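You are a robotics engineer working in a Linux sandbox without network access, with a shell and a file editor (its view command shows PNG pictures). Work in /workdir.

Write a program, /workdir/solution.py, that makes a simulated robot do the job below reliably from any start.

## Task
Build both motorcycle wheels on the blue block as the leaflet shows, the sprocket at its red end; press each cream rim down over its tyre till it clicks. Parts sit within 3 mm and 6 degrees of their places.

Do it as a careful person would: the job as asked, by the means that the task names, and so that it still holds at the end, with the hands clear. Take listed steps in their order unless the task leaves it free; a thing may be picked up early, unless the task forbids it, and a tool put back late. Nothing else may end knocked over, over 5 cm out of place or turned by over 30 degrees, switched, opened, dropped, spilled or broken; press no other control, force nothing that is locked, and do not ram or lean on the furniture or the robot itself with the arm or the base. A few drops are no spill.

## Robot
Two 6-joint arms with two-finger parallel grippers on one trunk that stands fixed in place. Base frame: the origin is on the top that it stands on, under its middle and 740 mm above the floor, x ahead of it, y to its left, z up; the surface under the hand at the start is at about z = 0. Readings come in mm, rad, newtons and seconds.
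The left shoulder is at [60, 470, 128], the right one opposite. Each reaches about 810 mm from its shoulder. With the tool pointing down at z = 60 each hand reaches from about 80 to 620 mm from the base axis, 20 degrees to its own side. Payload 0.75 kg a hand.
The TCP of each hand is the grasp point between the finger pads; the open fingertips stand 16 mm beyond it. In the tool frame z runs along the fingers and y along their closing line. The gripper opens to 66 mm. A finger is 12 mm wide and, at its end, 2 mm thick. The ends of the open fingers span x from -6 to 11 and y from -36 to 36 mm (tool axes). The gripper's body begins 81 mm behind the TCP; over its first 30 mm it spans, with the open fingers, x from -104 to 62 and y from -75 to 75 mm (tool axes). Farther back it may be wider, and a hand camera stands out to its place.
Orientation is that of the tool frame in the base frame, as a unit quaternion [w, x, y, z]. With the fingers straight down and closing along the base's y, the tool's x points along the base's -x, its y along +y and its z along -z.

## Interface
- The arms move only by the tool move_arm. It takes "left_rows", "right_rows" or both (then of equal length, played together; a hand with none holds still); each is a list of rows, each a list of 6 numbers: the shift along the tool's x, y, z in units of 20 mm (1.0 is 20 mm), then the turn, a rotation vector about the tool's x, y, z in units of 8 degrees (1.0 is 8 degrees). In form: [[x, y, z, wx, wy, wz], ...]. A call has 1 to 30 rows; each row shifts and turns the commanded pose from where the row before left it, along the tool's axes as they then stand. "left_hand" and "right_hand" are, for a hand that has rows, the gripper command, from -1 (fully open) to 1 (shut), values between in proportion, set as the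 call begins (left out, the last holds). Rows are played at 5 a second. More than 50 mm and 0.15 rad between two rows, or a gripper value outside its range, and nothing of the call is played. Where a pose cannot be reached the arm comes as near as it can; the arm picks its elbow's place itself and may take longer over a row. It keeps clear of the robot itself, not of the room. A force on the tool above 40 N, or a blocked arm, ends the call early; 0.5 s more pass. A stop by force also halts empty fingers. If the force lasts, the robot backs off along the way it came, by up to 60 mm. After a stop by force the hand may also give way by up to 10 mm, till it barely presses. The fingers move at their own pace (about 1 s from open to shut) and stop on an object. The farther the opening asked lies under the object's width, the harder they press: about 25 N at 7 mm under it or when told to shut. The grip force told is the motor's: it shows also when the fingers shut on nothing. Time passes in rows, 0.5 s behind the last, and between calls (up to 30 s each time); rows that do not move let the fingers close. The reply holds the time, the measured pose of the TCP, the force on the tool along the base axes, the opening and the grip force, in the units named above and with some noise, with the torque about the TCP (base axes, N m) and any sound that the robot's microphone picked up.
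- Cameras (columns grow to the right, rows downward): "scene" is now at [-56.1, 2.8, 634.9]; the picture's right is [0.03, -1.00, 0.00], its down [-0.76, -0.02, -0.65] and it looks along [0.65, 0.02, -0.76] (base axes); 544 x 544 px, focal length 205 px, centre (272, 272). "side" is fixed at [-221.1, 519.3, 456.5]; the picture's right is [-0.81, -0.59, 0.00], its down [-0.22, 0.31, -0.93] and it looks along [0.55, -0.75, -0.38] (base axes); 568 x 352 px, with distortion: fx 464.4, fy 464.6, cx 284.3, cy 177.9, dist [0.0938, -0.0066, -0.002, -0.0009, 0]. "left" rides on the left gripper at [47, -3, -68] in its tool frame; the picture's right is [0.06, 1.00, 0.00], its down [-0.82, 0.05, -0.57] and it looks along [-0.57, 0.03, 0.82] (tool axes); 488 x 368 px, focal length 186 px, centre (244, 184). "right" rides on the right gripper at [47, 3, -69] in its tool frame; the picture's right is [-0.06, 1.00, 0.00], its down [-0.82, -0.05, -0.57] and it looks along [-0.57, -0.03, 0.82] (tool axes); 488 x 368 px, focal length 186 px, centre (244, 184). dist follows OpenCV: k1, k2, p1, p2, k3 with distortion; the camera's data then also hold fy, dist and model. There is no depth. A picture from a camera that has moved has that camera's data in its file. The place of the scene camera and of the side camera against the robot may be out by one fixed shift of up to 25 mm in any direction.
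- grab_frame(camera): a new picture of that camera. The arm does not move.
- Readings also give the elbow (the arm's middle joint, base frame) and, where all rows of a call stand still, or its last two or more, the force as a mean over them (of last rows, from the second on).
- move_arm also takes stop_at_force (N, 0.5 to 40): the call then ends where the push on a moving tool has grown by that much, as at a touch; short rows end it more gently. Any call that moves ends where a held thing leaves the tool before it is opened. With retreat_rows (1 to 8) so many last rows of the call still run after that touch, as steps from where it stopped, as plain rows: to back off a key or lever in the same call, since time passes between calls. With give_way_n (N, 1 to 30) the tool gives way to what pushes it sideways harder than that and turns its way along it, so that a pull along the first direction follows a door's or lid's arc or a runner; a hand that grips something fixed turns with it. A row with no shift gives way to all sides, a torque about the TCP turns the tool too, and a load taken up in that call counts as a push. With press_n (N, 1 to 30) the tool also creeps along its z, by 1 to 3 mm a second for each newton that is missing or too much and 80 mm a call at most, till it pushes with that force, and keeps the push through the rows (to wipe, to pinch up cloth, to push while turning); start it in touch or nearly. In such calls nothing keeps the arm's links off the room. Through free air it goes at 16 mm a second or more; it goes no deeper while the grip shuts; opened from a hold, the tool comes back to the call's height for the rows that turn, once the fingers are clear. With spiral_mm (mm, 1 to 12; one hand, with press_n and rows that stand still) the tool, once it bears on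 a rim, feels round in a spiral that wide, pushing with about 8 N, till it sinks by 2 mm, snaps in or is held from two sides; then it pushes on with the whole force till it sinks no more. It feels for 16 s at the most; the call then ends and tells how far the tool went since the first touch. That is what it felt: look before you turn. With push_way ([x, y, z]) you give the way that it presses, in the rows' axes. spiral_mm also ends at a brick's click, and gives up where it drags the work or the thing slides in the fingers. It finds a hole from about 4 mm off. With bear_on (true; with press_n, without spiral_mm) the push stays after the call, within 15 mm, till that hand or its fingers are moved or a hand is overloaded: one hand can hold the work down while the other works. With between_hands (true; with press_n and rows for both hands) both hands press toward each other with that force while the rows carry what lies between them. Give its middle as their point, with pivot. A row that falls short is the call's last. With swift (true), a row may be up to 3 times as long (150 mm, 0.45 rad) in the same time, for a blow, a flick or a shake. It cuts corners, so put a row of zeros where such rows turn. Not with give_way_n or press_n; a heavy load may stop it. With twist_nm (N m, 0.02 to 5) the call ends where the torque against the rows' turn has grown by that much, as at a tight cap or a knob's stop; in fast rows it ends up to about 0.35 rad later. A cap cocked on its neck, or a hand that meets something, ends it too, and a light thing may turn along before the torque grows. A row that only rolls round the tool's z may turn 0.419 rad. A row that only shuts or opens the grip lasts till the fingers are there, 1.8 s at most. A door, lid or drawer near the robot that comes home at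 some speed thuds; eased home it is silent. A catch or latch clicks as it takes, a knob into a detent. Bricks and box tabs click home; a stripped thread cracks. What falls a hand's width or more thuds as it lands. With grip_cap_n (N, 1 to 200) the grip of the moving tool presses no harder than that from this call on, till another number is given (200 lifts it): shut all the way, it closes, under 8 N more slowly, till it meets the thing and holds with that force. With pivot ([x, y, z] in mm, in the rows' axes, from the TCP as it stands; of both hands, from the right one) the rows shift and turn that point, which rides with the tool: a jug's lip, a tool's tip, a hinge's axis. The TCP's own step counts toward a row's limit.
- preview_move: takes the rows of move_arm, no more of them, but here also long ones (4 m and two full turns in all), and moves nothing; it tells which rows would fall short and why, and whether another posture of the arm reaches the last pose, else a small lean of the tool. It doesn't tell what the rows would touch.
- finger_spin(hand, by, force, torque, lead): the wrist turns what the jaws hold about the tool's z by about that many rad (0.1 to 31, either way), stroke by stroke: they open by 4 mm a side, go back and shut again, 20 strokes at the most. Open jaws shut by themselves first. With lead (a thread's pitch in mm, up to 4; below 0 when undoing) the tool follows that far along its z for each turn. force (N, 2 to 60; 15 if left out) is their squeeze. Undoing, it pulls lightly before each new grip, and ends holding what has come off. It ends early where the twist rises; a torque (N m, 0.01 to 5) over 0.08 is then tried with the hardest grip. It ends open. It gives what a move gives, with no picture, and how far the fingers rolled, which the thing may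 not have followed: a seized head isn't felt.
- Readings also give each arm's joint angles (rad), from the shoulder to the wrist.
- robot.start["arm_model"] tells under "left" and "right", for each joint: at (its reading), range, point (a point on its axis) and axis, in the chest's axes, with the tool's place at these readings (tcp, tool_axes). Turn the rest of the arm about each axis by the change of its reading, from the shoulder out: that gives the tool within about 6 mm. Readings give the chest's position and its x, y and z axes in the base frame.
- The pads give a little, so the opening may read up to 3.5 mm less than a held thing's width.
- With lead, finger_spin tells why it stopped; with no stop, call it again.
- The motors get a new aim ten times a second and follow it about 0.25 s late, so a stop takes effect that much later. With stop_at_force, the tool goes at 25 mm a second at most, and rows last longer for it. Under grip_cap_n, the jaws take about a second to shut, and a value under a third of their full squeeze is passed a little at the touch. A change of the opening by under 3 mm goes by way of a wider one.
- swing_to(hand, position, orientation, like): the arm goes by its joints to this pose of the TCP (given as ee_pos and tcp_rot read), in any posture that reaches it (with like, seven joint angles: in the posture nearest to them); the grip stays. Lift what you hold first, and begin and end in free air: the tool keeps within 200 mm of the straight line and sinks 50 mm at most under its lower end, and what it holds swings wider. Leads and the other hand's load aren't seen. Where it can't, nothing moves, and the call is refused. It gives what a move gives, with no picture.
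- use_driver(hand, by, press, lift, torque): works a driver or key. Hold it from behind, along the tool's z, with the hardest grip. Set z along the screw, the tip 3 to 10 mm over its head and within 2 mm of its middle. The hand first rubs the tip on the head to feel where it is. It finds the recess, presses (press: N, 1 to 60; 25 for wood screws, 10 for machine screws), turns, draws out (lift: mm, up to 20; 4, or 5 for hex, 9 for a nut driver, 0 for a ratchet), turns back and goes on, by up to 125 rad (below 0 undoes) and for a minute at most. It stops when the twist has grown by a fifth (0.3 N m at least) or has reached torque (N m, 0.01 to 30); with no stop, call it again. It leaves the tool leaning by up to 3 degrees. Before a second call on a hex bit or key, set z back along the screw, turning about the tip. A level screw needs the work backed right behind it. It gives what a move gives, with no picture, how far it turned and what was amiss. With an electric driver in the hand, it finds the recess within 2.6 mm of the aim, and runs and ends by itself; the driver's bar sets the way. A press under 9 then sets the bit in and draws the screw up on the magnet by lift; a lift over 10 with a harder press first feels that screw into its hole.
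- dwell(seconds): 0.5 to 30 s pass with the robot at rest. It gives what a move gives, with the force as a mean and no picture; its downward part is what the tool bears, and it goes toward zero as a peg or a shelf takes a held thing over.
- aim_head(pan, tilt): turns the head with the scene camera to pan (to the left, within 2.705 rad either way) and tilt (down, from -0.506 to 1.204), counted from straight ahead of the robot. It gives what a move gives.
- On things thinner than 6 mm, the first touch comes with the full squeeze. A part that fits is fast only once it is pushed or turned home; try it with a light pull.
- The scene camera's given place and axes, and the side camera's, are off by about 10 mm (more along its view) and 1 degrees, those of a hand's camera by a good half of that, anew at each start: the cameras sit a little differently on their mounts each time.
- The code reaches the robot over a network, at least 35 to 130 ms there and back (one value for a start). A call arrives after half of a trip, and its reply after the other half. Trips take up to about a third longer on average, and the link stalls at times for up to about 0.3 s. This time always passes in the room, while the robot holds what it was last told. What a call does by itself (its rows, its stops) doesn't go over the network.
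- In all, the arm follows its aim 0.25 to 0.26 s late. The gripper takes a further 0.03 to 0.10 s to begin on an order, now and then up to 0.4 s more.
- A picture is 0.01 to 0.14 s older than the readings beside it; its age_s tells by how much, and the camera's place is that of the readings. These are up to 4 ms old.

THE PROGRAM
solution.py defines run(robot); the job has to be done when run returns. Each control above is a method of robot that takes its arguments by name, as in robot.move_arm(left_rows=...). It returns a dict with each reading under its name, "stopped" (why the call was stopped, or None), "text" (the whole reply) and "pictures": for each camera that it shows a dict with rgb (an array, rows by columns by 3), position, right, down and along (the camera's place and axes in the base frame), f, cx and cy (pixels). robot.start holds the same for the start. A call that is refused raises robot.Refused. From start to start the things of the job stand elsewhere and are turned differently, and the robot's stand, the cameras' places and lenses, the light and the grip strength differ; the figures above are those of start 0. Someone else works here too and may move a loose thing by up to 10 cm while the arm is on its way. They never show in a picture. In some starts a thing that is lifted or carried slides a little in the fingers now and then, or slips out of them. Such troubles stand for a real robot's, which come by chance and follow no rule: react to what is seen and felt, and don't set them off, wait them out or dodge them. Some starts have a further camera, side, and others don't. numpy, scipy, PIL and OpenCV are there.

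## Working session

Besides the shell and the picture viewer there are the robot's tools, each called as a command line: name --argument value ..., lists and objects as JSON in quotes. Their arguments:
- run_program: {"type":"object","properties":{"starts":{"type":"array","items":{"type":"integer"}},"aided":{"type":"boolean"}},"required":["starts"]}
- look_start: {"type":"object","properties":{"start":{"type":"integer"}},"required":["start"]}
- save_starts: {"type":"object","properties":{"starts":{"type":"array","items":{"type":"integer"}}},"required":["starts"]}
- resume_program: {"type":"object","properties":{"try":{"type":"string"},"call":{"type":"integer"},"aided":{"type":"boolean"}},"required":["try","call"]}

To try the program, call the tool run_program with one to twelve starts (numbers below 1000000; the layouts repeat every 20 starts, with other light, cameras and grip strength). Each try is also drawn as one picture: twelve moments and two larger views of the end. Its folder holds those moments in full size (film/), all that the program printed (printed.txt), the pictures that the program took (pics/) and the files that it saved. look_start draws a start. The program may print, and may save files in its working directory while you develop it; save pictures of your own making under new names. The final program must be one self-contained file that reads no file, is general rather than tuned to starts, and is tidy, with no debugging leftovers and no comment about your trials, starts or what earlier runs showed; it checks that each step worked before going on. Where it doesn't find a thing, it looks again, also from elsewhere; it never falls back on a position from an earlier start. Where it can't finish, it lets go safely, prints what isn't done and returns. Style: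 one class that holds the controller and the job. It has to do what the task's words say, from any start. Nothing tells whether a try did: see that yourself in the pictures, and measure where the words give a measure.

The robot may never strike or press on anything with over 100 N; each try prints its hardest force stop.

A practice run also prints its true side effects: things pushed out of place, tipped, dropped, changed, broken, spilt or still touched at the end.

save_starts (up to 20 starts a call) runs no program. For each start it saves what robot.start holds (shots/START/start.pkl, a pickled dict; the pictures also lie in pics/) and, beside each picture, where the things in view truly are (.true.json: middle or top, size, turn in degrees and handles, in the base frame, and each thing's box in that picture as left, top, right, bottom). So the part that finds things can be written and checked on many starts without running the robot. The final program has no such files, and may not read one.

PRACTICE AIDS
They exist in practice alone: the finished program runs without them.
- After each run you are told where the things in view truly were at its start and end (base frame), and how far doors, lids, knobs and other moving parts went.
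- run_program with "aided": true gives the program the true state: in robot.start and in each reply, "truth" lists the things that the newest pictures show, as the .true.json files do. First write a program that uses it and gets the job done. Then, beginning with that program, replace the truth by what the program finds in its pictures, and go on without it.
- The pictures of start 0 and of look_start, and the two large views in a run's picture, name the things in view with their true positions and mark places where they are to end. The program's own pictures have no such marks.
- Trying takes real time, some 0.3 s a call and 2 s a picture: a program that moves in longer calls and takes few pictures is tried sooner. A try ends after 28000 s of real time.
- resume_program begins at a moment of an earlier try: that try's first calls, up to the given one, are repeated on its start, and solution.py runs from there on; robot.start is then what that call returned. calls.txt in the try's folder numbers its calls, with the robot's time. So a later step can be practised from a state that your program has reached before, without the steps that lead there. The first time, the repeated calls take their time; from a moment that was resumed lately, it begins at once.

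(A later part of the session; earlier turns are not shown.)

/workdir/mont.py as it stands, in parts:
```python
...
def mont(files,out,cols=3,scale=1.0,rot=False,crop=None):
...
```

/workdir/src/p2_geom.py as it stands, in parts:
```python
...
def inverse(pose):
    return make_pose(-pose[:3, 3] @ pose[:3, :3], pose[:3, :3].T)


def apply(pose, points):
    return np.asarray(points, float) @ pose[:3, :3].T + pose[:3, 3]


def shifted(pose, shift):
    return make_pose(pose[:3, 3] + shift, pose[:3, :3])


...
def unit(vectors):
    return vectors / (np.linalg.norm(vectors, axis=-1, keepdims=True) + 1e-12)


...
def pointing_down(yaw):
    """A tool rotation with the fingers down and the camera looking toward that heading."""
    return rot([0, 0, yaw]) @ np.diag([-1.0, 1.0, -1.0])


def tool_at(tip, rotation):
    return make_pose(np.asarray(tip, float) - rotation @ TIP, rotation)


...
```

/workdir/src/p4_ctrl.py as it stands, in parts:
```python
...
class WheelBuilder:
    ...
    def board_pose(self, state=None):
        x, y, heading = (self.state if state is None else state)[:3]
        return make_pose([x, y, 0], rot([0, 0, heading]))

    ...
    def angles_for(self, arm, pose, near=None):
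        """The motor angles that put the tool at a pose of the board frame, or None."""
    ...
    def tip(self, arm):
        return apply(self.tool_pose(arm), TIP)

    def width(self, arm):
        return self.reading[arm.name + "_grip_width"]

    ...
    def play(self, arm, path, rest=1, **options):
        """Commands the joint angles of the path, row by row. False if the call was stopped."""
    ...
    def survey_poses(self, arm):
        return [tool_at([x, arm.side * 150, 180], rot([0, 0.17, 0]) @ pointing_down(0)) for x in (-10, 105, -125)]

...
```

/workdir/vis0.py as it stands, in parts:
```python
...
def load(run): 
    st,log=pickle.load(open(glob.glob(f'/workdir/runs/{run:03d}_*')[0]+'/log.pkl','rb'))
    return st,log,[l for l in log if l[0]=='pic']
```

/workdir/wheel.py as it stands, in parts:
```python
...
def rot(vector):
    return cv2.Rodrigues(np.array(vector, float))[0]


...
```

```bash
cd /workdir; cat src/p1_head.py src/p2_geom.py
```

```text
"""Builds two motorcycle wheels on the pins of the blue block.

Lengths are in mm and poses are 4 x 4 matrices. The job is laid out in the board frame: its
origin is on the table under the middle of the green board, x away from the robot, y to the left.
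The printed grid of the board tells where a hand camera truly is; the fingers and the parts are
measured against that camera by fitting their edges.
"""
from types import SimpleNamespace as Record

import cv2
import numpy as np
from scipy import ndimage
from scipy.spatial.transform import Rotation

UP = np.array([0.0, 0.0, 1.0])

# The board, what is fixed on it, and the block (in its own frame, which has the table's height).
MAT_Z = 11.0
BOARD_HALF = (130.0, 220.0)
RAILS = ((-37, -170), (-7, -170), (59, -164), (89, -164))
RAIL_HALF, HOLDER_Z, STUD_Z = (3.0, 33.0), 18.0, 24.0
PEGS = ((-90, -108, 6), (-90, 116, 6), (-12, 166, 9), (70, 160, 9), (-72, -30, 9), (-72, 38, 9))
BLOCK_AT, BLOCK_HALF, BLOCK_Z = (30.0, 0.0), (36.0, 88.0), 29.2
STRIPE_Y = (-85.0, -78.9)
PINS = {"front": 44.0, "rear": -44.0}
PIN_Z = 57.0

# The robot. Joint values are listed from the waist to the wrist.
HANDS = {"left": 1, "right": -1}
JOINTS = [0, 1, 3, 4, 5, 6]
PLAY = np.array([3.5, 18.0, 7.5, 2.5, 4.0, 3.5]) * 1e-3     # half of the friction's dead band
OPEN = 66.0
TIP = np.array([2.8, 0.0, 16.6])                            # between the fingertips, tool frame
TRAVEL_Z = 105.0                                            # of the fingertips


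# ---------------------------------------------------------------------------------- geometry

def rot(vector):
    return cv2.Rodrigues(np.array(vector, float))[0]


def rotvec(matrix):
    return Rotation.from_matrix(matrix).as_rotvec()


def make_pose(position=(0, 0, 0), rotation=np.eye(3)):
    pose = np.eye(4)
    pose[:3, :3], pose[:3, 3] = rotation, position
    return pose


def inverse(pose):
    return make_pose(-pose[:3, 3] @ pose[:3, :3], pose[:3, :3].T)


def apply(pose, points):
    return np.asarray(points, float) @ pose[:3, :3].T + pose[:3, 3]


def shifted(pose, shift):
    return make_pose(pose[:3, 3] + shift, pose[:3, :3])


def difference(pose, other):
    """The shift and the turn that lead from other to pose."""
    return np.r_[pose[:3, 3] - other[:3, 3], rotvec(pose[:3, :3] @ other[:3, :3].T)]


def unit(vectors):
    return vectors / (np.linalg.norm(vectors, axis=-1, keepdims=True) + 1e-12)


def turn_onto(start, end):
    """The shortest rotation that takes one unit vector to another."""
    axis = np.cross(start, end)
    return rot(unit(axis) * np.arctan2(np.linalg.norm(axis), start @ end))


def tilt_of(pose):
    """Degrees between the pose's z axis and the vertical."""
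    return np.degrees(np.arccos(min(1.0, abs(pose[2, 2]))))


def pointing_down(yaw):
    """A tool rotation with the fingers down and the camera looking toward that heading."""
    return rot([0, 0, yaw]) @ np.diag([-1.0, 1.0, -1.0])


def tool_at(tip, rotation):
    return make_pose(np.asarray(tip, float) - rotation @ TIP, rotation)


def forward(chain, angles):
    """The tool's pose and its Jacobian (shift, then turn) at these joint angles."""
    link, axes, points = np.eye(4), [], []
    for axis, point, angle in zip(chain.axes, chain.points, angles - chain.zero):
        axes.append(link[:3, :3] @ axis)
        points.append(apply(link, point))
        turn = rot(axis * angle)
        link = link @ make_pose(point - turn @ point, turn)
    tool = link @ chain.tool
    return tool, np.vstack([np.cross(axes, tool[:3, 3] - np.array(points)).T, np.transpose(axes)])


def backward(chain, pose, angles):
    """The joint angles nearest to the given ones that reach the pose, or None."""
    scale = np.array([1, 1, 1, 200, 200, 200])
    for _ in range(25):
        tool, jacobian = forward(chain, angles)
        error, jacobian = difference(pose, tool) * scale, jacobian * scale[:, None]
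        if np.abs(error).max() < 0.005:
            return angles
        step = np.linalg.solve(jacobian.T @ jacobian + np.eye(6), jacobian.T @ error)
        angles = angles + step * min(1.0, 0.5 / np.abs(step).max())
    return None


# ---------------------------------------------------------------------------------- pictures

def make_view(picture, camera, mat_colour=None):
    """A picture with its camera's pose and its colours measured against those of the mat."""
    rgb = picture["rgb"].astype(np.float32)
    logs = np.log(cv2.GaussianBlur(rgb, (0, 0), 0.7) + 6)
    tones = np.dstack([logs[..., 1] - logs[..., 0], logs[..., 2] - logs[..., 1], logs[..., 1]])
    green = (tones[..., 0] - tones[..., 1] > 0.45) & (tones[..., 0] > 0.2) & (logs[..., 1] > 3.6)
    if green.sum() > 4000 or (mat_colour is None and green.sum() > 200):
        mat_colour = np.median(tones[green], axis=0)
    if mat_colour is None:
        mat_colour = np.array([0.55, -0.25, 4.6], np.float32)
    cyan, blue, light = np.moveaxis(tones - mat_colour, 2, 0)
    masks = {"mat": (np.abs(cyan) < 0.27) & (np.abs(blue) < 0.17) & (light > -1.3),
             "blue": (blue > 0.28) & (cyan > -0.5) & (light > -1.3),
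             "red": (cyan < -1.0) & (blue > 0.1),
             "wood": (cyan < -0.4) & (cyan > -1.0) & (blue < 0.05) & (light > -0.5)}
    masks["block"] = masks["blue"] | masks["red"]
    return Record(rgb=rgb, grey=np.log(rgb @ np.float32([0.5, 1, 0.5]) + 12), camera=camera,
                  focal=picture["f"], centre=np.array([picture["cx"], picture["cy"]]),
                  cyan=cyan, blue=blue, light=light, mat_colour=mat_colour,
                  masks={name: mask.astype(np.float32) for name, mask in masks.items()},
                  free=np.ones(rgb.shape[:2], np.float32))


def given_camera(picture):
    axes = np.transpose([picture["right"], picture["down"], picture["along"]])
    return make_pose(picture["position"], Rotation.from_matrix(axes).as_matrix())


def project(view, points):
    local = (points - view.camera[:3, 3]) @ view.camera[:3, :3]
    return local[..., :2] / np.maximum(local[..., 2:], 1.0) * view.focal + view.centre


def pixel_rates(view, points):
    """How the picture of each point moves with it: pixels per mm, n x 2 x 3."""
    axes = view.camera[:3, :3]
    local = (points - view.camera[:3, 3]) @ axes
    depth = np.maximum(local[:, 2:], 1.0)
    rows = [axes[:, i] - local[:, i:i + 1] / depth * axes[:, 2] for i in (0, 1)]
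    return np.stack(rows, 1) * (view.focal / depth)[:, :, None]


def sample(image, pixels):
    """The image between its pixels; zero outside of it."""
    shape = pixels.shape[:-1]
    flat = np.zeros((int(np.prod(shape)) // 1024 * 1024 + 1024, 2), np.float32)
    flat[:np.prod(shape)] = pixels.reshape(-1, 2) - 0.5
    values = cv2.remap(image, flat.reshape(-1, 1024, 2), None, cv2.INTER_LINEAR)
    return values.reshape(len(flat), -1)[:np.prod(shape)].reshape(shape + image.shape[2:])


def plane_points(xs, ys, z):
    return np.stack(np.broadcast_arrays(xs[:, None], ys[None, :], float(z)), -1)


def picture_edges(view, pose, points, tangents, outward):
    """Model edges in the picture: pixels, outward normals and pixels per mm across them."""
    world = apply(pose, points)
    rates, pixels = pixel_rates(view, world), project(view, world)
    along = unit(np.einsum("nij,nj->ni", rates, np.broadcast_to(tangents, points.shape) @ pose[:3, :3].T))
    normals = np.c_[along[:, 1], -along[:, 0]]
    across = np.einsum("ni,nij,nj->n", normals, rates, np.broadcast_to(outward, points.shape) @ pose[:3, :3].T)
    height, width = view.grey.shape
    seen = ((pixels > 3) & (pixels < [width - 3, height - 3])).all(1) & (sample(view.free, pixels) > 0.9)
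    seen &= (world - view.camera[:3, 3]) @ view.camera[:3, 2] > 20
    return Record(points=points[seen], pixels=pixels[seen], scale=np.abs(across[seen]), seen=seen,
                  normals=(normals * np.where(across < 0, -1, 1)[:, None])[seen])


def across_edges(edges, offsets):
    return edges.pixels[:, None] + offsets[None, :, None] * edges.normals[:, None]


def peaks(score, allowed):
    """For each row: the place (between columns) and height of its best allowed peak."""
    left, middle, right = score[:, :-2], score[:, 1:-1], score[:, 2:]
    worth = np.where((middle >= left) & (middle >= right), middle * allowed[..., 1:-1], 0)
    rows, best = np.arange(len(score)), worth.argmax(1)
    left, middle, right = left[rows, best], middle[rows, best], right[rows, best]
    fraction = 0.5 * (left - right) / np.minimum(left - 2 * middle + right, -1e-9)
    return best + 1 + np.clip(fraction, -0.5, 0.5), worth[rows, best]


def matches(edges, offsets, good, noise):
    """Rows of: model point, normal, the pixel where the edge was found, its noise in pixels."""
    found = edges.pixels + offsets[:, None] * edges.normals
    return np.c_[edges.points, edges.normals, found, np.broadcast_to(noise, offsets.shape)][good]


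def find_steps(view, edges, inside, outside, reach, noise):
    """Looks across the edges for a sharp change from one kind of pixel to another."""
    offsets = np.arange(-reach - 3, reach + 3.1, 0.5)
    pixels = across_edges(edges, offsets)
    slope = ndimage.gaussian_filter1d(sample(view.rgb, pixels), 1.5, axis=1, order=1)
    slope = np.linalg.norm(slope, axis=2)[:, 5:-5]
    inner, outer = sample(inside, pixels), sample(outside, pixels) * sample(view.free, pixels)
    fits = (inner[:, :-10] + inner[:, 2:-8]) * (outer[:, 10:] + outer[:, 8:-2]) / 4
    offsets = offsets[5:-5]
    prefer = fits * (1 - 0.4 * np.abs(offsets) / (reach + 1)) * (fits > 0.3) * (slope > 1.2)
    place, worth = peaks(slope, prefer / np.sqrt(slope + 1e-6))
    return matches(edges, offsets[0] + place * 0.5, worth > 0, noise)


def fit_pose(view, expected, pivot, spread, stages, start=None):
    """Fits a thing's pose to its edges.

    Each stage is (finder, reach in pixels). spread is how far the pose may be from the expected
    one, as a shift of the pivot and a turn about it: a covariance or six standard deviations.
    """
    prior = np.linalg.inv(spread if np.ndim(spread) == 2 else np.diag(np.square(spread)))
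    lever = make_pose(apply(inverse(expected), pivot))
    pose = expected if start is None else start
    for finder, reach in stages:
        found = finder(view, pose, reach)
        points, normals, pixels, noise = found[:, :3], found[:, 3:5], found[:, 5:7], found[:, 7]
        for _ in range(3):
            world, about = apply(pose, points), pose @ lever
            errors = ((pixels - project(view, world)) * normals).sum(1)
            pull = np.einsum("ni,nij->nj", normals, pixel_rates(view, world))
            rows = np.c_[pull, np.cross(world - about[:3, 3], pull)]
            weights = 1 / (1 + (errors / np.maximum(0.5 * reach, noise)) ** 2) ** 2 / noise ** 2
            information = rows.T @ (rows * weights[:, None])
            step = np.linalg.solve(information + prior, rows.T @ (weights * errors)
                                   + prior @ difference(expected @ lever, about))
            pose = make_pose(about[:3, 3] + step[:3], rot(step[3:]) @ about[:3, :3]) @ inverse(lever)
    return Record(pose=pose, information=information, errors=errors, noise=noise)


# ---------------------------------------------------------------------------------- the board

def box_sides(half, z, step):
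    """Points, tangent and outward direction for the four sides of a level rectangle."""
    for axis in (0, 1):
        for sign in (1, -1):
            outward, tangent = np.eye(3)[axis] * sign, np.eye(3)[1 - axis]
            along = np.arange(4 - half[1 - axis], half[1 - axis] - 3, step)
            yield outward * half[axis] + UP * z + along[:, None] * tangent, tangent, outward


def find_block_edges(view, pose, reach):
    """The block's outline against the mat, and both edges of its red stripe."""
    masks, found, noise = view.masks, [], max(1.0, reach / 2)
    eye = apply(inverse(pose), view.camera[:3, 3])
    for points, tangent, outward in box_sides(BLOCK_HALF, BLOCK_Z, 3):
        if (eye - points[0]) @ outward > 0:
            points[:, 2] = MAT_Z
        edges = picture_edges(view, pose, points, tangent, outward)
        found.append(find_steps(view, edges, masks["block"], masks["mat"], reach, noise))
    points = plane_points(np.arange(-30, 31, 2.0), np.array(STRIPE_Y[1:]), BLOCK_Z)[:, 0]
    edges = picture_edges(view, pose, points, [1, 0, 0], [0, 1, 0])
    found.append(find_steps(view, edges, masks["red"], masks["blue"], reach, noise))
    return np.vstack(found)


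def find_mat_edges(view, pose, reach):
    return np.vstack([find_steps(view, picture_edges(view, pose, *side), view.masks["mat"],
                                 view.masks["wood"], reach, max(3.0, reach / 2))
                      for side in box_sides(BOARD_HALF, MAT_Z, 6)])


def find_grid_lines(view, pose, reach):
    """The pale lines that cross the mat every 10 mm."""
    found, offsets = [], np.arange(-12, 13) * 0.5
    for axis in (0, 1):
        ticks = [np.arange(-half + margin, half - margin + 1, 10.0)
                 for half, margin in zip(BOARD_HALF, (10, 15) if axis == 0 else (15, 10))]
        points, tangent = plane_points(*ticks, MAT_Z).reshape(-1, 3), np.eye(3)[1 - axis]
        edges = picture_edges(view, pose, points, tangent, np.eye(3)[axis])
        stretch = edges.points[:, None] + np.linspace(-3, 3, 5)[:, None] * tangent
        pixels = project(view, apply(pose, stretch))[:, :, None] + offsets[:, None] * edges.normals[:, None, None]
        on_mat = sample(view.masks["mat"], pixels).mean((1, 2)) > 0.95
        grey = ndimage.gaussian_filter1d(sample(view.grey, pixels).mean(1), 1.2, axis=1)
        ridge = grey[:, 4:-4] - 0.5 * (grey[:, :-8] + grey[:, 8:])
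        place, height = peaks(ridge, np.abs(offsets[4:-4]) <= np.minimum(reach, 4.5 * edges.scale)[:, None])
        found.append(matches(edges, offsets[4] + place * 0.5, on_mat & (height > 0.008) & (edges.scale > 0.65), 0.6))
    return np.vstack(found)


def locate_board(view):
    """x, y and heading of the board from the mat's colour in a wide view, or None."""
    step = 4.0
    xs, ys = np.arange(-100, 800, step), np.arange(-700, 700, step)
    mat = sample(view.masks["mat"], project(view, plane_points(xs, ys, MAT_Z)))
    around = plane_points(np.arange(-70, 71) * step, np.arange(-70, 71) * step, 0)
    best = (0.45, None)
    for heading in np.radians(np.arange(-30, 31, 2)):
        beyond = (np.abs(around @ rot([0, 0, heading]))[..., :2] - BOARD_HALF).max(-1)
        shape = ((beyond < 0) * 2.0 - (beyond < 30)) / (beyond < 0).sum()
        score = cv2.filter2D(mat, -1, shape, borderType=cv2.BORDER_CONSTANT)
        i, j = np.unravel_index(score.argmax(), score.shape)
        if score[i, j] > best[0]:
            best = (score[i, j], np.array([xs[i], ys[j], heading]))
    return best[1]


# ---------------------------------------------------------------------------------- the fingers

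def finger_corners(opening, side, back):
    """The four corners of a finger's section that far behind its tip, in the tool frame."""
    near = np.array([7.49, 0.0, 16.8]) + back * np.array([0.196, 0.0, -1.0])
    far = np.array([-1.84, -0.16, 16.5]) + back * np.array([-0.372, 0.105, -1.0])
    thick = np.array([0.0, 2.5 + 0.45 * back, 0.0])
    return (np.array([near + thick, near, far, far + thick]) + [0, opening / 2, 0]) * [1, side, 1]


def find_finger_edges(view, pose, reach):
    found, dark = [], (view.rgb[..., 1] < 52).astype(np.float32)
    for side in (1, -1):
        tip, root = finger_corners(OPEN, side, 0), finger_corners(OPEN, side, 25)
        for start, end, outward, count in ((tip[0], root[0], [1, 0, 0], 14), (tip[1], tip[2], [0, -side, 0], 5),
                                           (tip[2], root[2], [-1, -side, 0], 14)):
            points = start + np.linspace(0.2, 0.8 if count == 5 else 1, count)[:, None] * (end - start)
            edges = picture_edges(view, pose, points, end - start, outward)
            found.append(find_steps(view, edges, dark, 1 - dark, reach, max(0.5, reach / 4)))
    return np.vstack(found)


def mask_fingers(view, tool, opening):
    """Marks what the fingers hide as not free."""
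    for side in (1, -1):
        corners = np.vstack([finger_corners(opening, side, back) for back in (0, 75)])
        hull = cv2.convexHull(np.round(project(view, apply(tool, corners)) - 0.5).astype(np.int32))
        cv2.fillConvexPoly(view.free, hull, 0)
    view.free = cv2.erode(view.free, np.ones((3, 3), np.uint8))
```

```bash
cd /workdir; cat src/p4_ctrl.py; cat dev.py; cat solution.py; cat build.py
```

```text
# ---------------------------------------------------------------------------------- the robot

class WheelBuilder:
    """Controls both arms and does the job."""

    def __init__(self, robot):
        self.robot = robot
        self.reading = robot.start
        self.block = make_pose([*BLOCK_AT, 0])
        self.parts = []
        self.arms = {hand: self.make_arm(hand, 3 + 18 * i) for i, hand in enumerate(HANDS)}
        # What the filter estimates: the board's x, y and heading in the base frame, then for each
        # arm its joints' offsets, their sag, an offset of the tool and offsets that hold only nearby.
        sag = [-0.0105, 0.005, 0.0105]
        self.state = np.r_[0, 0, 0, 2 * ([0] * 6 + sag + [0] * 9)]
        self.covariance = np.diag(np.r_[30, 30, 0.05, 2 * ([0.02] * 3 + [0.035] * 3 + [0.005] * 3
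                                                           + [1.0] * 3 + [0] * 6)] ** 2)

    def make_arm(self, hand, first):
        model, chest = self.reading["arm_model"][hand], np.array(self.reading["chest position"])
        axes = Rotation.from_matrix(np.transpose(model["tool_axes"])).as_matrix()
        chain = Record(zero=np.array(model["at"])[JOINTS], limits=np.array(model["range"])[JOINTS],
                       points=np.array(model["point"])[JOINTS] + chest, axes=unit(np.array(model["axis"])[JOINTS]),
                       tool=make_pose(model["tcp"] + chest, axes))
        arm = Record(name=hand, side=HANDS[hand], chain=chain, first=first, slack=np.zeros(6), mat_colour=None,
                     opening=OPEN, parked=False, angles=chain.zero)
        self.read_angles(arm)
        arm.command = arm.angles
        arm.mount = inverse(forward(chain, arm.angles)[0]) @ given_camera(self.reading["pictures"][hand])
        return arm

    # ------------------------------------------------------------------ where the hands are

    def read_angles(self, arm):
        """The motors' angles, made finer by the tool's reading."""
        angles = np.array(self.reading[arm.name + "_joint angles"])[JOINTS]
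        w, x, y, z = self.reading[arm.name + "_tcp_rot"]
        read = make_pose(self.reading[arm.name + "_ee_pos"], Rotation.from_quat([x, y, z, w]).as_matrix())
        tool, jacobian = forward(arm.chain, angles)
        weights = 1 / np.array([0.05] * 3 + [7e-4] * 3)
        rows = np.vstack([jacobian * weights[:, None], np.eye(6) / 6e-4])
        arm.angles = angles + np.linalg.lstsq(rows, np.r_[difference(read, tool) * weights, [0] * 6], rcond=None)[0]

    def board_pose(self, state=None):
        x, y, heading = (self.state if state is None else state)[:3]
        return make_pose([x, y, 0], rot([0, 0, heading]))

    def joint_errors(self, arm, angles, state):
        own = state[arm.first:arm.first + 18]
        errors = own[:6] + own[12:]
        errors[[1, 2, 4]] += own[6:9] * forward(arm.chain, angles)[1][2, [1, 2, 4]] / 500
        return errors

    def tool_pose(self, arm, angles=None, state=None):
        """Where the tool truly is at these motor angles, in the board frame."""
        angles = arm.angles if angles is None else angles
        state = self.state if state is None else state
        tool = forward(arm.chain, angles + self.joint_errors(arm, angles, state))[0]
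        return inverse(self.board_pose(state)) @ tool @ make_pose(state[arm.first + 9:arm.first + 12])

    def angles_for(self, arm, pose, near=None):
        """The motor angles that put the tool at a pose of the board frame, or None."""
        pose = self.board_pose() @ pose @ make_pose(-self.state[arm.first + 9:arm.first + 12])
        angles = backward(arm.chain, pose, self.posture_for(arm, pose) if near is None else near)
        if angles is None:
            return None
        angles = angles - self.joint_errors(arm, angles - self.joint_errors(arm, angles, self.state), self.state)
        if near is None:
            angles[5] = (angles[5] + np.pi) % (2 * np.pi) - np.pi
        inside = (angles > arm.chain.limits[:, 0] + 0.08).all() and (angles < arm.chain.limits[:, 1] - 0.08).all()
        return angles if inside and angles[2] > 0.4 else None

    def posture_for(self, arm, pose):
        """Rough joint angles, with the elbow up, from which a pose of the base frame is sought."""
        chain = arm.chain
        headings = [np.arctan2(*(p[:3, 3] - chain.points[0])[1::-1]) for p in (pose, chain.tool)]
        angles = np.array([chain.zero[0] + (headings[0] - headings[1]) * chain.axes[0, 2], 0.4, 1.4, 0, 1.3, 0])
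        tool, jacobian = forward(chain, angles)
        angles[5] = difference(pose, tool)[3:] @ jacobian[3:, 5]
        return angles

    def tip(self, arm):
        return apply(self.tool_pose(arm), TIP)

    def width(self, arm):
        return self.reading[arm.name + "_grip_width"]

    # ------------------------------------------------------------------ moving

    def play(self, arm, path, rest=1, **options):
        """Commands the joint angles of the path, row by row. False if the call was stopped."""
        before, previous, rows = arm.angles, forward(arm.chain, arm.command)[0], []
        for angles in path:
            pose = forward(arm.chain, angles)[0]
            step = inverse(previous) @ pose
            rows.append([*map(float, step[:3, 3] / 20), *map(float, np.degrees(rotvec(step[:3, :3])) / 8)])
            previous = pose
        rows += [[0.0] * 6] * rest
        for first in range(0, len(rows), 30):
            self.reading = self.robot.move_arm(**{arm.name + "_rows": rows[first:first + 30]}, **options)
            if self.reading["stopped"]:
                break
        for other in self.arms.values():
            self.read_angles(other)
        arm.parked = False
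        if self.reading["stopped"]:
            arm.command, arm.slack = arm.angles, np.zeros(6)
            return False
        arm.command = path[-1] if len(path) else arm.command
        lag, moved = arm.command - arm.angles, arm.angles - before
        arm.slack = np.where(np.abs(moved) > 0.0012 + 0.06 * PLAY, lag - np.sign(moved) * PLAY,
                             np.clip(arm.slack, lag - PLAY, lag + PLAY))
        return True

    def travel(self, arm, pose, speed=30.0):
        """Moves along a straight line, each joint led by its dead band. False if it was stopped."""
        goal = self.angles_for(arm, pose)
        if goal is None:
            return False
        begin, start = arm.angles, self.tool_pose(arm)
        count = int(max(np.linalg.norm(pose[:3, 3] - start[:3, 3]) / speed, np.abs(goal - begin).sum() / 0.2,
                        np.abs(goal - begin).max() / 0.11, np.linalg.norm(difference(pose, start)[3:]) / 0.11)) + 1
        path, previous = [], begin
        for share in np.arange(1, count + 1) / count:
            angles = begin + (goal - begin) * share
            on_line = make_pose(start[:3, 3] + (pose[:3, 3] - start[:3, 3]) * share, self.tool_pose(arm, angles)[:3, :3])
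            straight = self.angles_for(arm, on_line, angles)
            angles = angles if straight is None else straight
            path.append(angles + arm.slack + np.clip((angles - previous) / 0.002, -1, 1) * PLAY * 0.8)
            previous = angles
        return self.play(arm, path, rest=2)

    def nudge(self, arm, pose, point=TIP):
        """One small step that brings a point of the tool frame to where it is in the pose.

        Joints that would have to reverse through their dead band for little gain are left alone.
        """
        tool = self.tool_pose(arm)
        error = difference(pose @ make_pose(point), tool @ make_pose(point))
        jacobian = np.kron(np.eye(2), self.board_pose()[:3, :3].T) @ forward(arm.chain, arm.angles)[1]
        jacobian[:3] += np.cross(jacobian[3:].T, tool[:3, :3] @ point).T
        weights = np.array([1, 1, 0.5, 30, 30, 15])
        rows, error = jacobian * weights[:, None], error * weights
        lead = arm.command - arm.angles - arm.slack
        best = (np.inf, None)
        for choice in range(64):
            used = (choice >> np.arange(6)) & 1 > 0
            step = np.zeros(6)
            step[used] = np.linalg.solve(rows[:, used].T @ rows[:, used] + 100 * np.eye(used.sum()), rows[:, used].T @ error)
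            crossing = np.abs(np.sign(step) * PLAY - lead) * used
            doubt = np.linalg.norm(rows, axis=0) * (0.12 * crossing + 0.15 * np.abs(step) + 2e-4 * used)
            cost = np.sum((error - rows @ step) ** 2) + np.sum(doubt ** 2)
            if cost < best[0]:
                best = (cost, step)
        step = best[1]
        lead = np.where(step != 0, lead + 0.9 * (np.sign(step) * PLAY - lead), 0.7 * lead)
        return self.play(arm, [arm.angles + step + arm.slack + lead])

    def miss(self, arm, pose, point=TIP):
        return difference(pose @ make_pose(point), self.tool_pose(arm) @ make_pose(point))

    def settle(self, arm, pose, within=0.3, point=TIP, tries=10):
        """Nudges until the point is that near to its place sideways, and twice that in height."""
        for _ in range(tries):
            miss = self.miss(arm, pose, point)
            if np.hypot(*miss[:2]) < within and abs(miss[2]) < 2 * within and np.linalg.norm(miss[3:]) < 0.012 + 0.01 * within:
                return True
            if not self.nudge(arm, pose, point):
                return False
        return np.linalg.norm(self.miss(arm, pose, point)[:3]) < 3 * within

    def set_opening(self, arm, opening, rows=6):
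        self.play(arm, [], rest=rows, **{arm.name + "_hand": float(np.clip(1 - 2 * opening / OPEN, -1, 1))})
        arm.opening = opening

    def rise(self, arm, height=TRAVEL_Z):
        lack = height - self.tip(arm)[2]
        if lack > 12:
            self.travel(arm, shifted(self.tool_pose(arm), UP * lack))

    def park(self, arm):
        if not arm.parked:
            self.rise(arm)
            self.travel(arm, inverse(self.board_pose()) @ tool_at([230, arm.side * 380, 210], pointing_down(0)), 40)
            arm.parked = True

    # ------------------------------------------------------------------ looking

    def find_board(self):
        """Finds the board roughly with the scene camera."""
        for aim in (None, (0.0, 1.0), (0.5, 0.9), (-0.5, 0.9)):
            if aim:
                self.robot.aim_head(pan=aim[0], tilt=aim[1])
            picture = self.robot.grab_frame(camera="scene")["pictures"]["scene"]
            place = locate_board(make_view(picture, given_camera(picture)))
            if place is not None:
                self.state[:3] = place
                self.forget(slice(0, 3), [25, 25, 0.04])
                return True
        return False

    def forget(self, states, spread):
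        self.covariance[states, :] = self.covariance[:, states] = 0
        self.covariance[states, states] = np.diag(np.square(spread))

    def calibrate_camera(self, arm, pictures):
        """Finds how the camera sits on the hand from the open fingers, which all pictures share."""
        brightest = dict(pictures[0], rgb=np.max([picture["rgb"] for picture in pictures], axis=0))
        fit = fit_pose(make_view(brightest, arm.mount), np.eye(4), arm.mount[:3, 3], [5] * 3 + [0.006] * 3,
                       [(find_finger_edges, reach) for reach in (30, 20, 10, 5, 3, 2, 2)])
        if (np.abs(fit.errors) < 0.7).sum() < 45:
            return False
        arm.mount = inverse(fit.pose) @ arm.mount
        return True

    def look(self, arm, loaded=False):
        return self.place_view(arm, self.robot.grab_frame(camera=arm.name)["pictures"][arm.name], arm.angles, loaded)

    def place_view(self, arm, picture, angles, loaded=False):
        """Places a hand's picture against the board and learns the arm's errors from it."""
        def camera(state):
            return self.tool_pose(arm, angles, state) @ arm.mount

        def find_outlines(view, pose, reach):
            block = find_block_edges(view, pose @ self.block, reach)
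            block[:, :3], block[:, 7] = apply(self.block, block[:, :3]), np.maximum(block[:, 7], 3)
            return np.vstack([find_mat_edges(view, pose, reach), block])

        def find_all(view, pose, reach):
            return np.vstack([find_mat_edges(view, pose, 4), find_grid_lines(view, pose, reach)])

        nearby = slice(arm.first + 12, arm.first + 18)
        self.forget(nearby, np.array([1.5, 1.5, 2, 5, 3, 2]) * (4e-3 if loaded else 1e-3))
        self.covariance[:3, :3] += np.diag([0.5, 0.5, 0.002]) ** 2
        expected = camera(self.state)
        view = make_view(picture, expected, arm.mat_colour)
        arm.mat_colour = view.mat_colour
        mask_fingers(view, expected @ inverse(arm.mount), self.width(arm))
        rates = np.zeros((6, len(self.state)))
        for i in (0, 1, 2, *range(arm.first, arm.first + 18)):
            rates[:, i] = difference(camera(self.state + 1e-4 * np.eye(len(self.state))[i]), expected) / 1e-4
        spread = rates @ self.covariance @ rates.T
        reaches = (40, 30, 20, 12, 7, 4) if np.trace(spread[:3, :3]) > 25 else (16, 8, 4)
        fit = fit_pose(view, np.eye(4), expected[:3, 3], spread + np.diag([3] * 3 + [0.01] * 3) ** 2,
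                       [(find_outlines, reach) for reach in reaches] + [(find_all, reach) for reach in (3.5, 2.5, 1.5, 1.5)])
        lines = np.abs(fit.errors[fit.noise < 1])
        view.tracked = (lines < 0.5).sum() > max(40, 0.75 * len(lines))
        if view.tracked:
            seen, before = inverse(fit.pose) @ expected, self.state.copy()
            before[nearby] = 0
            gain = self.covariance @ rates.T @ np.linalg.inv(spread + np.linalg.inv(fit.information + 1e-6 * np.eye(6)))
            for _ in range(3):
                self.state = before + gain @ (difference(seen, camera(self.state)) + rates @ (self.state - before))
            self.covariance -= gain @ rates @ self.covariance
            self.covariance = (self.covariance + self.covariance.T) / 2
        view.camera = camera(self.state)
        view.tool = view.camera @ inverse(arm.mount)
        return view

    def survey_poses(self, arm):
        return [tool_at([x, arm.side * 150, 180], rot([0, 0.17, 0]) @ pointing_down(0)) for x in (-10, 105, -125)]

    def first_survey(self, arm):
        """Takes the pictures that calibrate the arm and returns them as views."""
        self.set_opening(arm, OPEN, 2)
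        shots = []
        for pose in self.survey_poses(arm):
            if self.travel(arm, pose):
                shots.append((self.robot.grab_frame(camera=arm.name)["pictures"][arm.name], arm.angles))
        if not shots or not self.calibrate_camera(arm, [picture for picture, _ in shots]):
            return []
        return [self.place_view(arm, *shot) for shot in shots]

import sys,pickle,time,traceback; sys.path.insert(0,'/workdir')
import numpy as np
from wheel import *
np.set_printoptions(suppress=True,linewidth=200,precision=2)
KIND={'brake drum':'drum','chain sprocket':'sprocket','grey wheel core':'core','treaded tyre':'tyre','cream wheel rim':'rim'}
class Logged(WheelBuilder):
    def __init__(s,robot):
        s.views=[]; s.tag=''; super().__init__(robot)
    def place_view(s,arm,picture,angles,loaded=False):
        before=s.tool_pose(arm,angles)
        v=super().place_view(arm,picture,angles,loaded)
        v.n=len(s.views); v.innov=difference(v.tool,before)
        s.views.append(dict(tag=s.tag,hand=arm.name,pic=picture,camera=v.camera,tool=v.tool,tracked=v.tracked,width=s.width(arm),mat_colour=v.mat_colour,innov=v.innov,truth=s.reading.get('truth'),board=s.state[:3].copy(),t=s.reading['t'],block=s.block))
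        return v
    def save(s): pickle.dump(dict(views=s.views,truth=s.robot.start.get('truth')),open('log.pkl','wb'))
import sys; sys.path.insert(0,'/workdir')
from dev import *
def run(robot):
    b=Logged(robot); rng=np.random.default_rng(0)
    T=robot.start['truth']; c=[t['centre'] for t in T if t['name']=='wheel block'][0]; O=np.array([c[0]-30,c[1],0])
    try:
        for a in b.arms.values(): b.park(a)
        print(b.find_board(),b.state[:3]-O)
        for a in b.arms.values():
            b.tag='survey'; m=a.mount; V=b.first_survey(a); print([v.tracked for v in V],difference(a.mount,m)[:3])
            N=[];I=[]
            for t in T:
                if t['name'] not in KIND: continue
                p=np.array(t['centre'])-O
                if p[1]*a.side<0: continue
                for yaw in rng.permutation([0,-1,1,-1.5,1.5])*1.0:
                    if p[0]>60: yaw=a.side*-1.9
                    if t['centre'][0]<130 and abs(p[1]+O[1])<140: yaw=a.side*-1.2
                    if b.angles_for(a,tool_at(p+[0,0,50],pointing_down(yaw))) is not None: break
                else: continue
                b.rise(a); b.travel(a,tool_at([p[0],p[1],TRAVEL_Z],pointing_down(yaw)))
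                for dz in (45,20):
                    P=tool_at(p+[0,0,dz+(8 if t['tilt']>5 else 0)],pointing_down(yaw)); b.travel(a,P); m0=b.miss(a,P)[:3]
                    n=robot._n; ok=b.settle(a,P,0.3 if dz==20 else 1); N.append(robot._n-n)
                    b.tag=(KIND[t['name']],p,t['tilt'],dz); v=b.look(a); I.append(np.linalg.norm(v.innov[:3]) if v.tracked else -1)
            b.park(a); print(N,np.array(I).round(1))
    finally: b.save()
import glob
open('/workdir/wheel.py','w').write(''.join(open(f).read() for f in sorted(glob.glob('/workdir/src/p*.py'))).rstrip()+'\n')
```

```bash
cd /workdir; ls runs; ls runs/009_start0; cat runs/009_start0/printed.txt; cat mont.py; cat plot.py; ls v | head -100
```

```text
002_start0
003_start0
004_start6
005_start3
006_start6
007_start0
007_start1
008_start0
009_start0
calls.txt
film
film.png
log.pkl
pics
printed.txt
solution.py
True [3. 6. 0.]
[np.True_, np.True_] [ 3.84  0.61 -8.21]
[6, 10, 1, 7, 1, 7] [0.6 0.3 4.  0.2 1.  0.4]
[np.True_, np.True_, np.True_] [ 3.23  3.62 -2.43]
[1, 10, 2, 10, 3, 4, 0, 10, 2, 10] [0.8 0.2 1.7 0.1 0.4 0.4 0.8 0.1 1.  0.7]
import sys,cv2,numpy as np,os
def mont(files,out,cols=3,scale=1.0,rot=False,crop=None):
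    ims=[]
    for f in files:
        im=cv2.imread(f) if isinstance(f,str) else f
        if crop: im=im[crop[1]:crop[3],crop[0]:crop[2]]
        if rot: im=im[::-1,::-1]
        im=cv2.resize(im,None,fx=scale,fy=scale,interpolation=cv2.INTER_CUBIC)
        if isinstance(f,str): cv2.putText(im,os.path.basename(f)[:-4],(3,14),0,0.5,(0,255,255),1)
        ims.append(im)
    H=max(i.shape[0] for i in ims);W=max(i.shape[1] for i in ims)
    rows=(len(ims)+cols-1)//cols
    M=np.zeros((rows*H,cols*W,3),np.uint8)
    for k,i in enumerate(ims): M[k//cols*H:k//cols*H+i.shape[0],k%cols*W:k%cols*W+i.shape[1]]=i
    cv2.imwrite(out,M)
import cv2,numpy as np
def plot(series,w=280,h=200,title='',xl=None,yl=None,line=True):
    im=np.full((h,w,3),255,np.uint8); cols=[(200,0,0),(0,0,220),(0,150,0),(150,0,150),(0,140,200)]
    ax=np.concatenate([s[0] for s in series]);ay=np.concatenate([s[1] for s in series])
    xl=xl or (ax.min(),ax.max());yl=yl or (ay.min(),ay.max())
    f=lambda x,y:(int(10+(x-xl[0])/(xl[1]-xl[0]+1e-9)*(w-20)),int(h-15-(y-yl[0])/(yl[1]-yl[0]+1e-9)*(h-35)))
    cv2.line(im,f(xl[0],0),f(xl[1],0),(200,200,200));cv2.line(im,f(0,yl[0]),f(0,yl[1]),(200,200,200))
    for s,c in zip(series,cols):
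        P=[f(x,y) for x,y in zip(*s[:2])]
        for i,p in enumerate(P):
            cv2.circle(im,p,2,c,-1)
            if i and (s[2] if len(s)>2 else line): cv2.line(im,P[i-1],p,c,1)
    cv2.putText(im,f'{title} x[{xl[0]:.3g},{xl[1]:.3g}] y[{yl[0]:.3g},{yl[1]:.3g}]',(2,12),0,0.38,(0,0,0))
    return im
a.png
b.png
p-44.png
p44.png
side0.png
side1.png
```

View /workdir/start0/pics/000_scene.png

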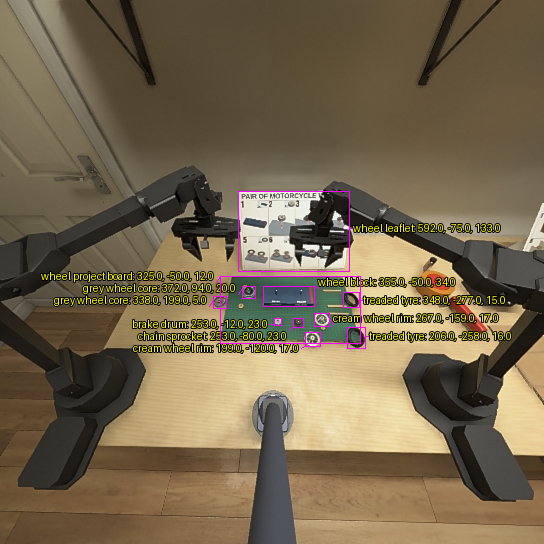

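```bash
cd /workdir; cat > show.py <<'EOF'
import sys,pickle,cv2,numpy as np
from mont import mont
L=pickle.load(open(sys.argv[1]+'/log.pkl','rb'))
idx=[int(a) for a in sys.argv[2:]] or range(len(L['views']))
ims=[]
for i in idx:
    v=L['views'][i]; im=v['pic']['rgb'][...,::-1].copy(); cv2.putText(im,f"{i} {v['tag'] if isinstance(v['tag'],str) else v['tag'][0]}",(3,14),0,0.5,(0,255,255),1); ims.append(im)
mont(ims,'v/a.png',cols=3)
EOF
python3 show.py runs/009_start0 0 1 2 3 4 5 8 9 10
```

```text
(no output)
```

View /workdir/v/a.png

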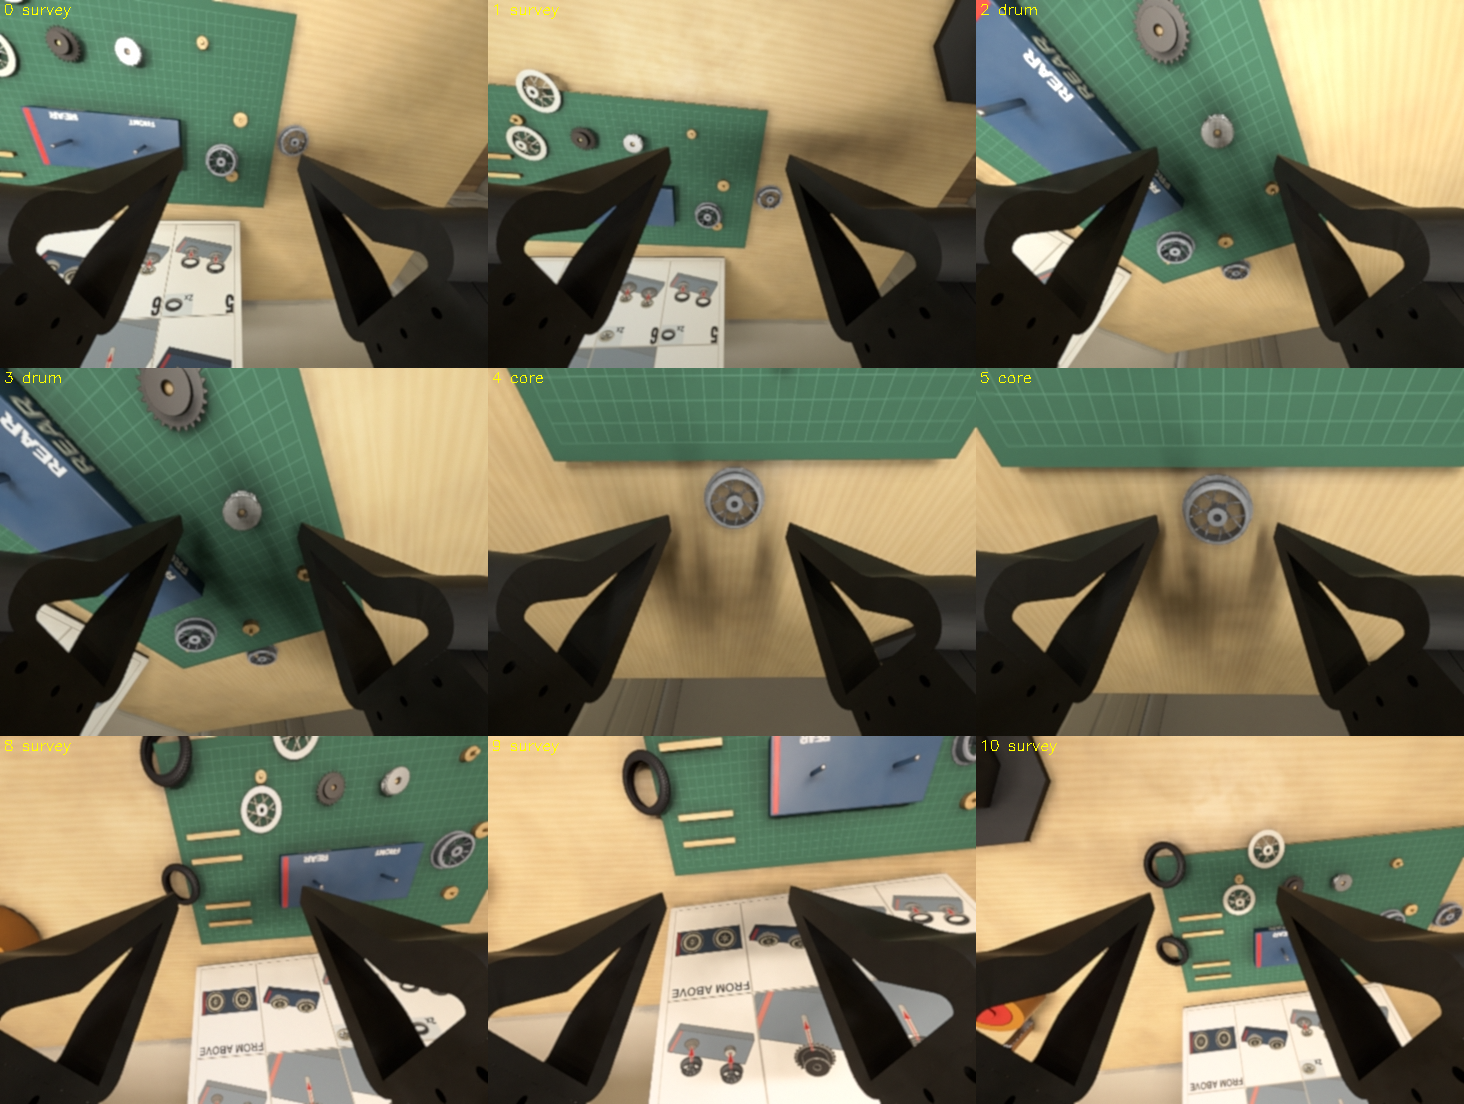

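```bash
cd /workdir; python3 - <<'EOF'
s=open('src/p4_ctrl.py').read()
old=s[s.index("    def survey_poses"):s.index("    def first_survey")]
new='''    def survey_poses(self, arm):
        """Poses from which a hand's camera sees its half of the work."""
        shoulder = apply(inverse(self.board_pose()), arm.chain.points[0])
        for x in (-20, 80, -125):
            pose = tool_at([x, arm.side * 160, 175], rot([0, 0.17, 0]) @ pointing_down(0))
            for _ in range(10):
                if self.angles_for(arm, pose) is not None:
                    yield pose
                    break
                pose = shifted(pose, unit(shoulder - pose[:3, 3]) * 15)

'''
open('src/p4_ctrl.py','w').write(s.replace(old,new))
d=open('dev.py').read()
d=d.replace("s.views=[]; s.tag='';","s.views=[]; s.plays=[]; s.tag='';")
d=d.replace("    def save(s): pickle.dump(dict(views=s.views,","""    def play(s,arm,path,rest=1,**o):
        a0,c0,sl,t0=arm.angles,arm.command,arm.slack,s.reading['t']
        r=super().play(arm,path,rest,**o)
        R=s.reading
        s.plays.append(dict(hand=arm.name,a0=a0,c0=c0,slack0=sl,a1=arm.angles,c1=arm.command,slack1=arm.slack,n=len(path),rest=rest,t0=t0,t1=R['t'],by=sys._getframe(1).f_code.co_name,tip=s.tip(arm),force=R[arm.name+'_ft_force'],w=s.width(arm),o=o,stopped=R['stopped'],tag=s.tag))
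        return r
    def save(s): pickle.dump(dict(views=s.views,plays=s.plays,""")
open('dev.py','w').write(d)
EOF
python3 build.py; python3 -c "import dev"
```

```text
(no output)
```

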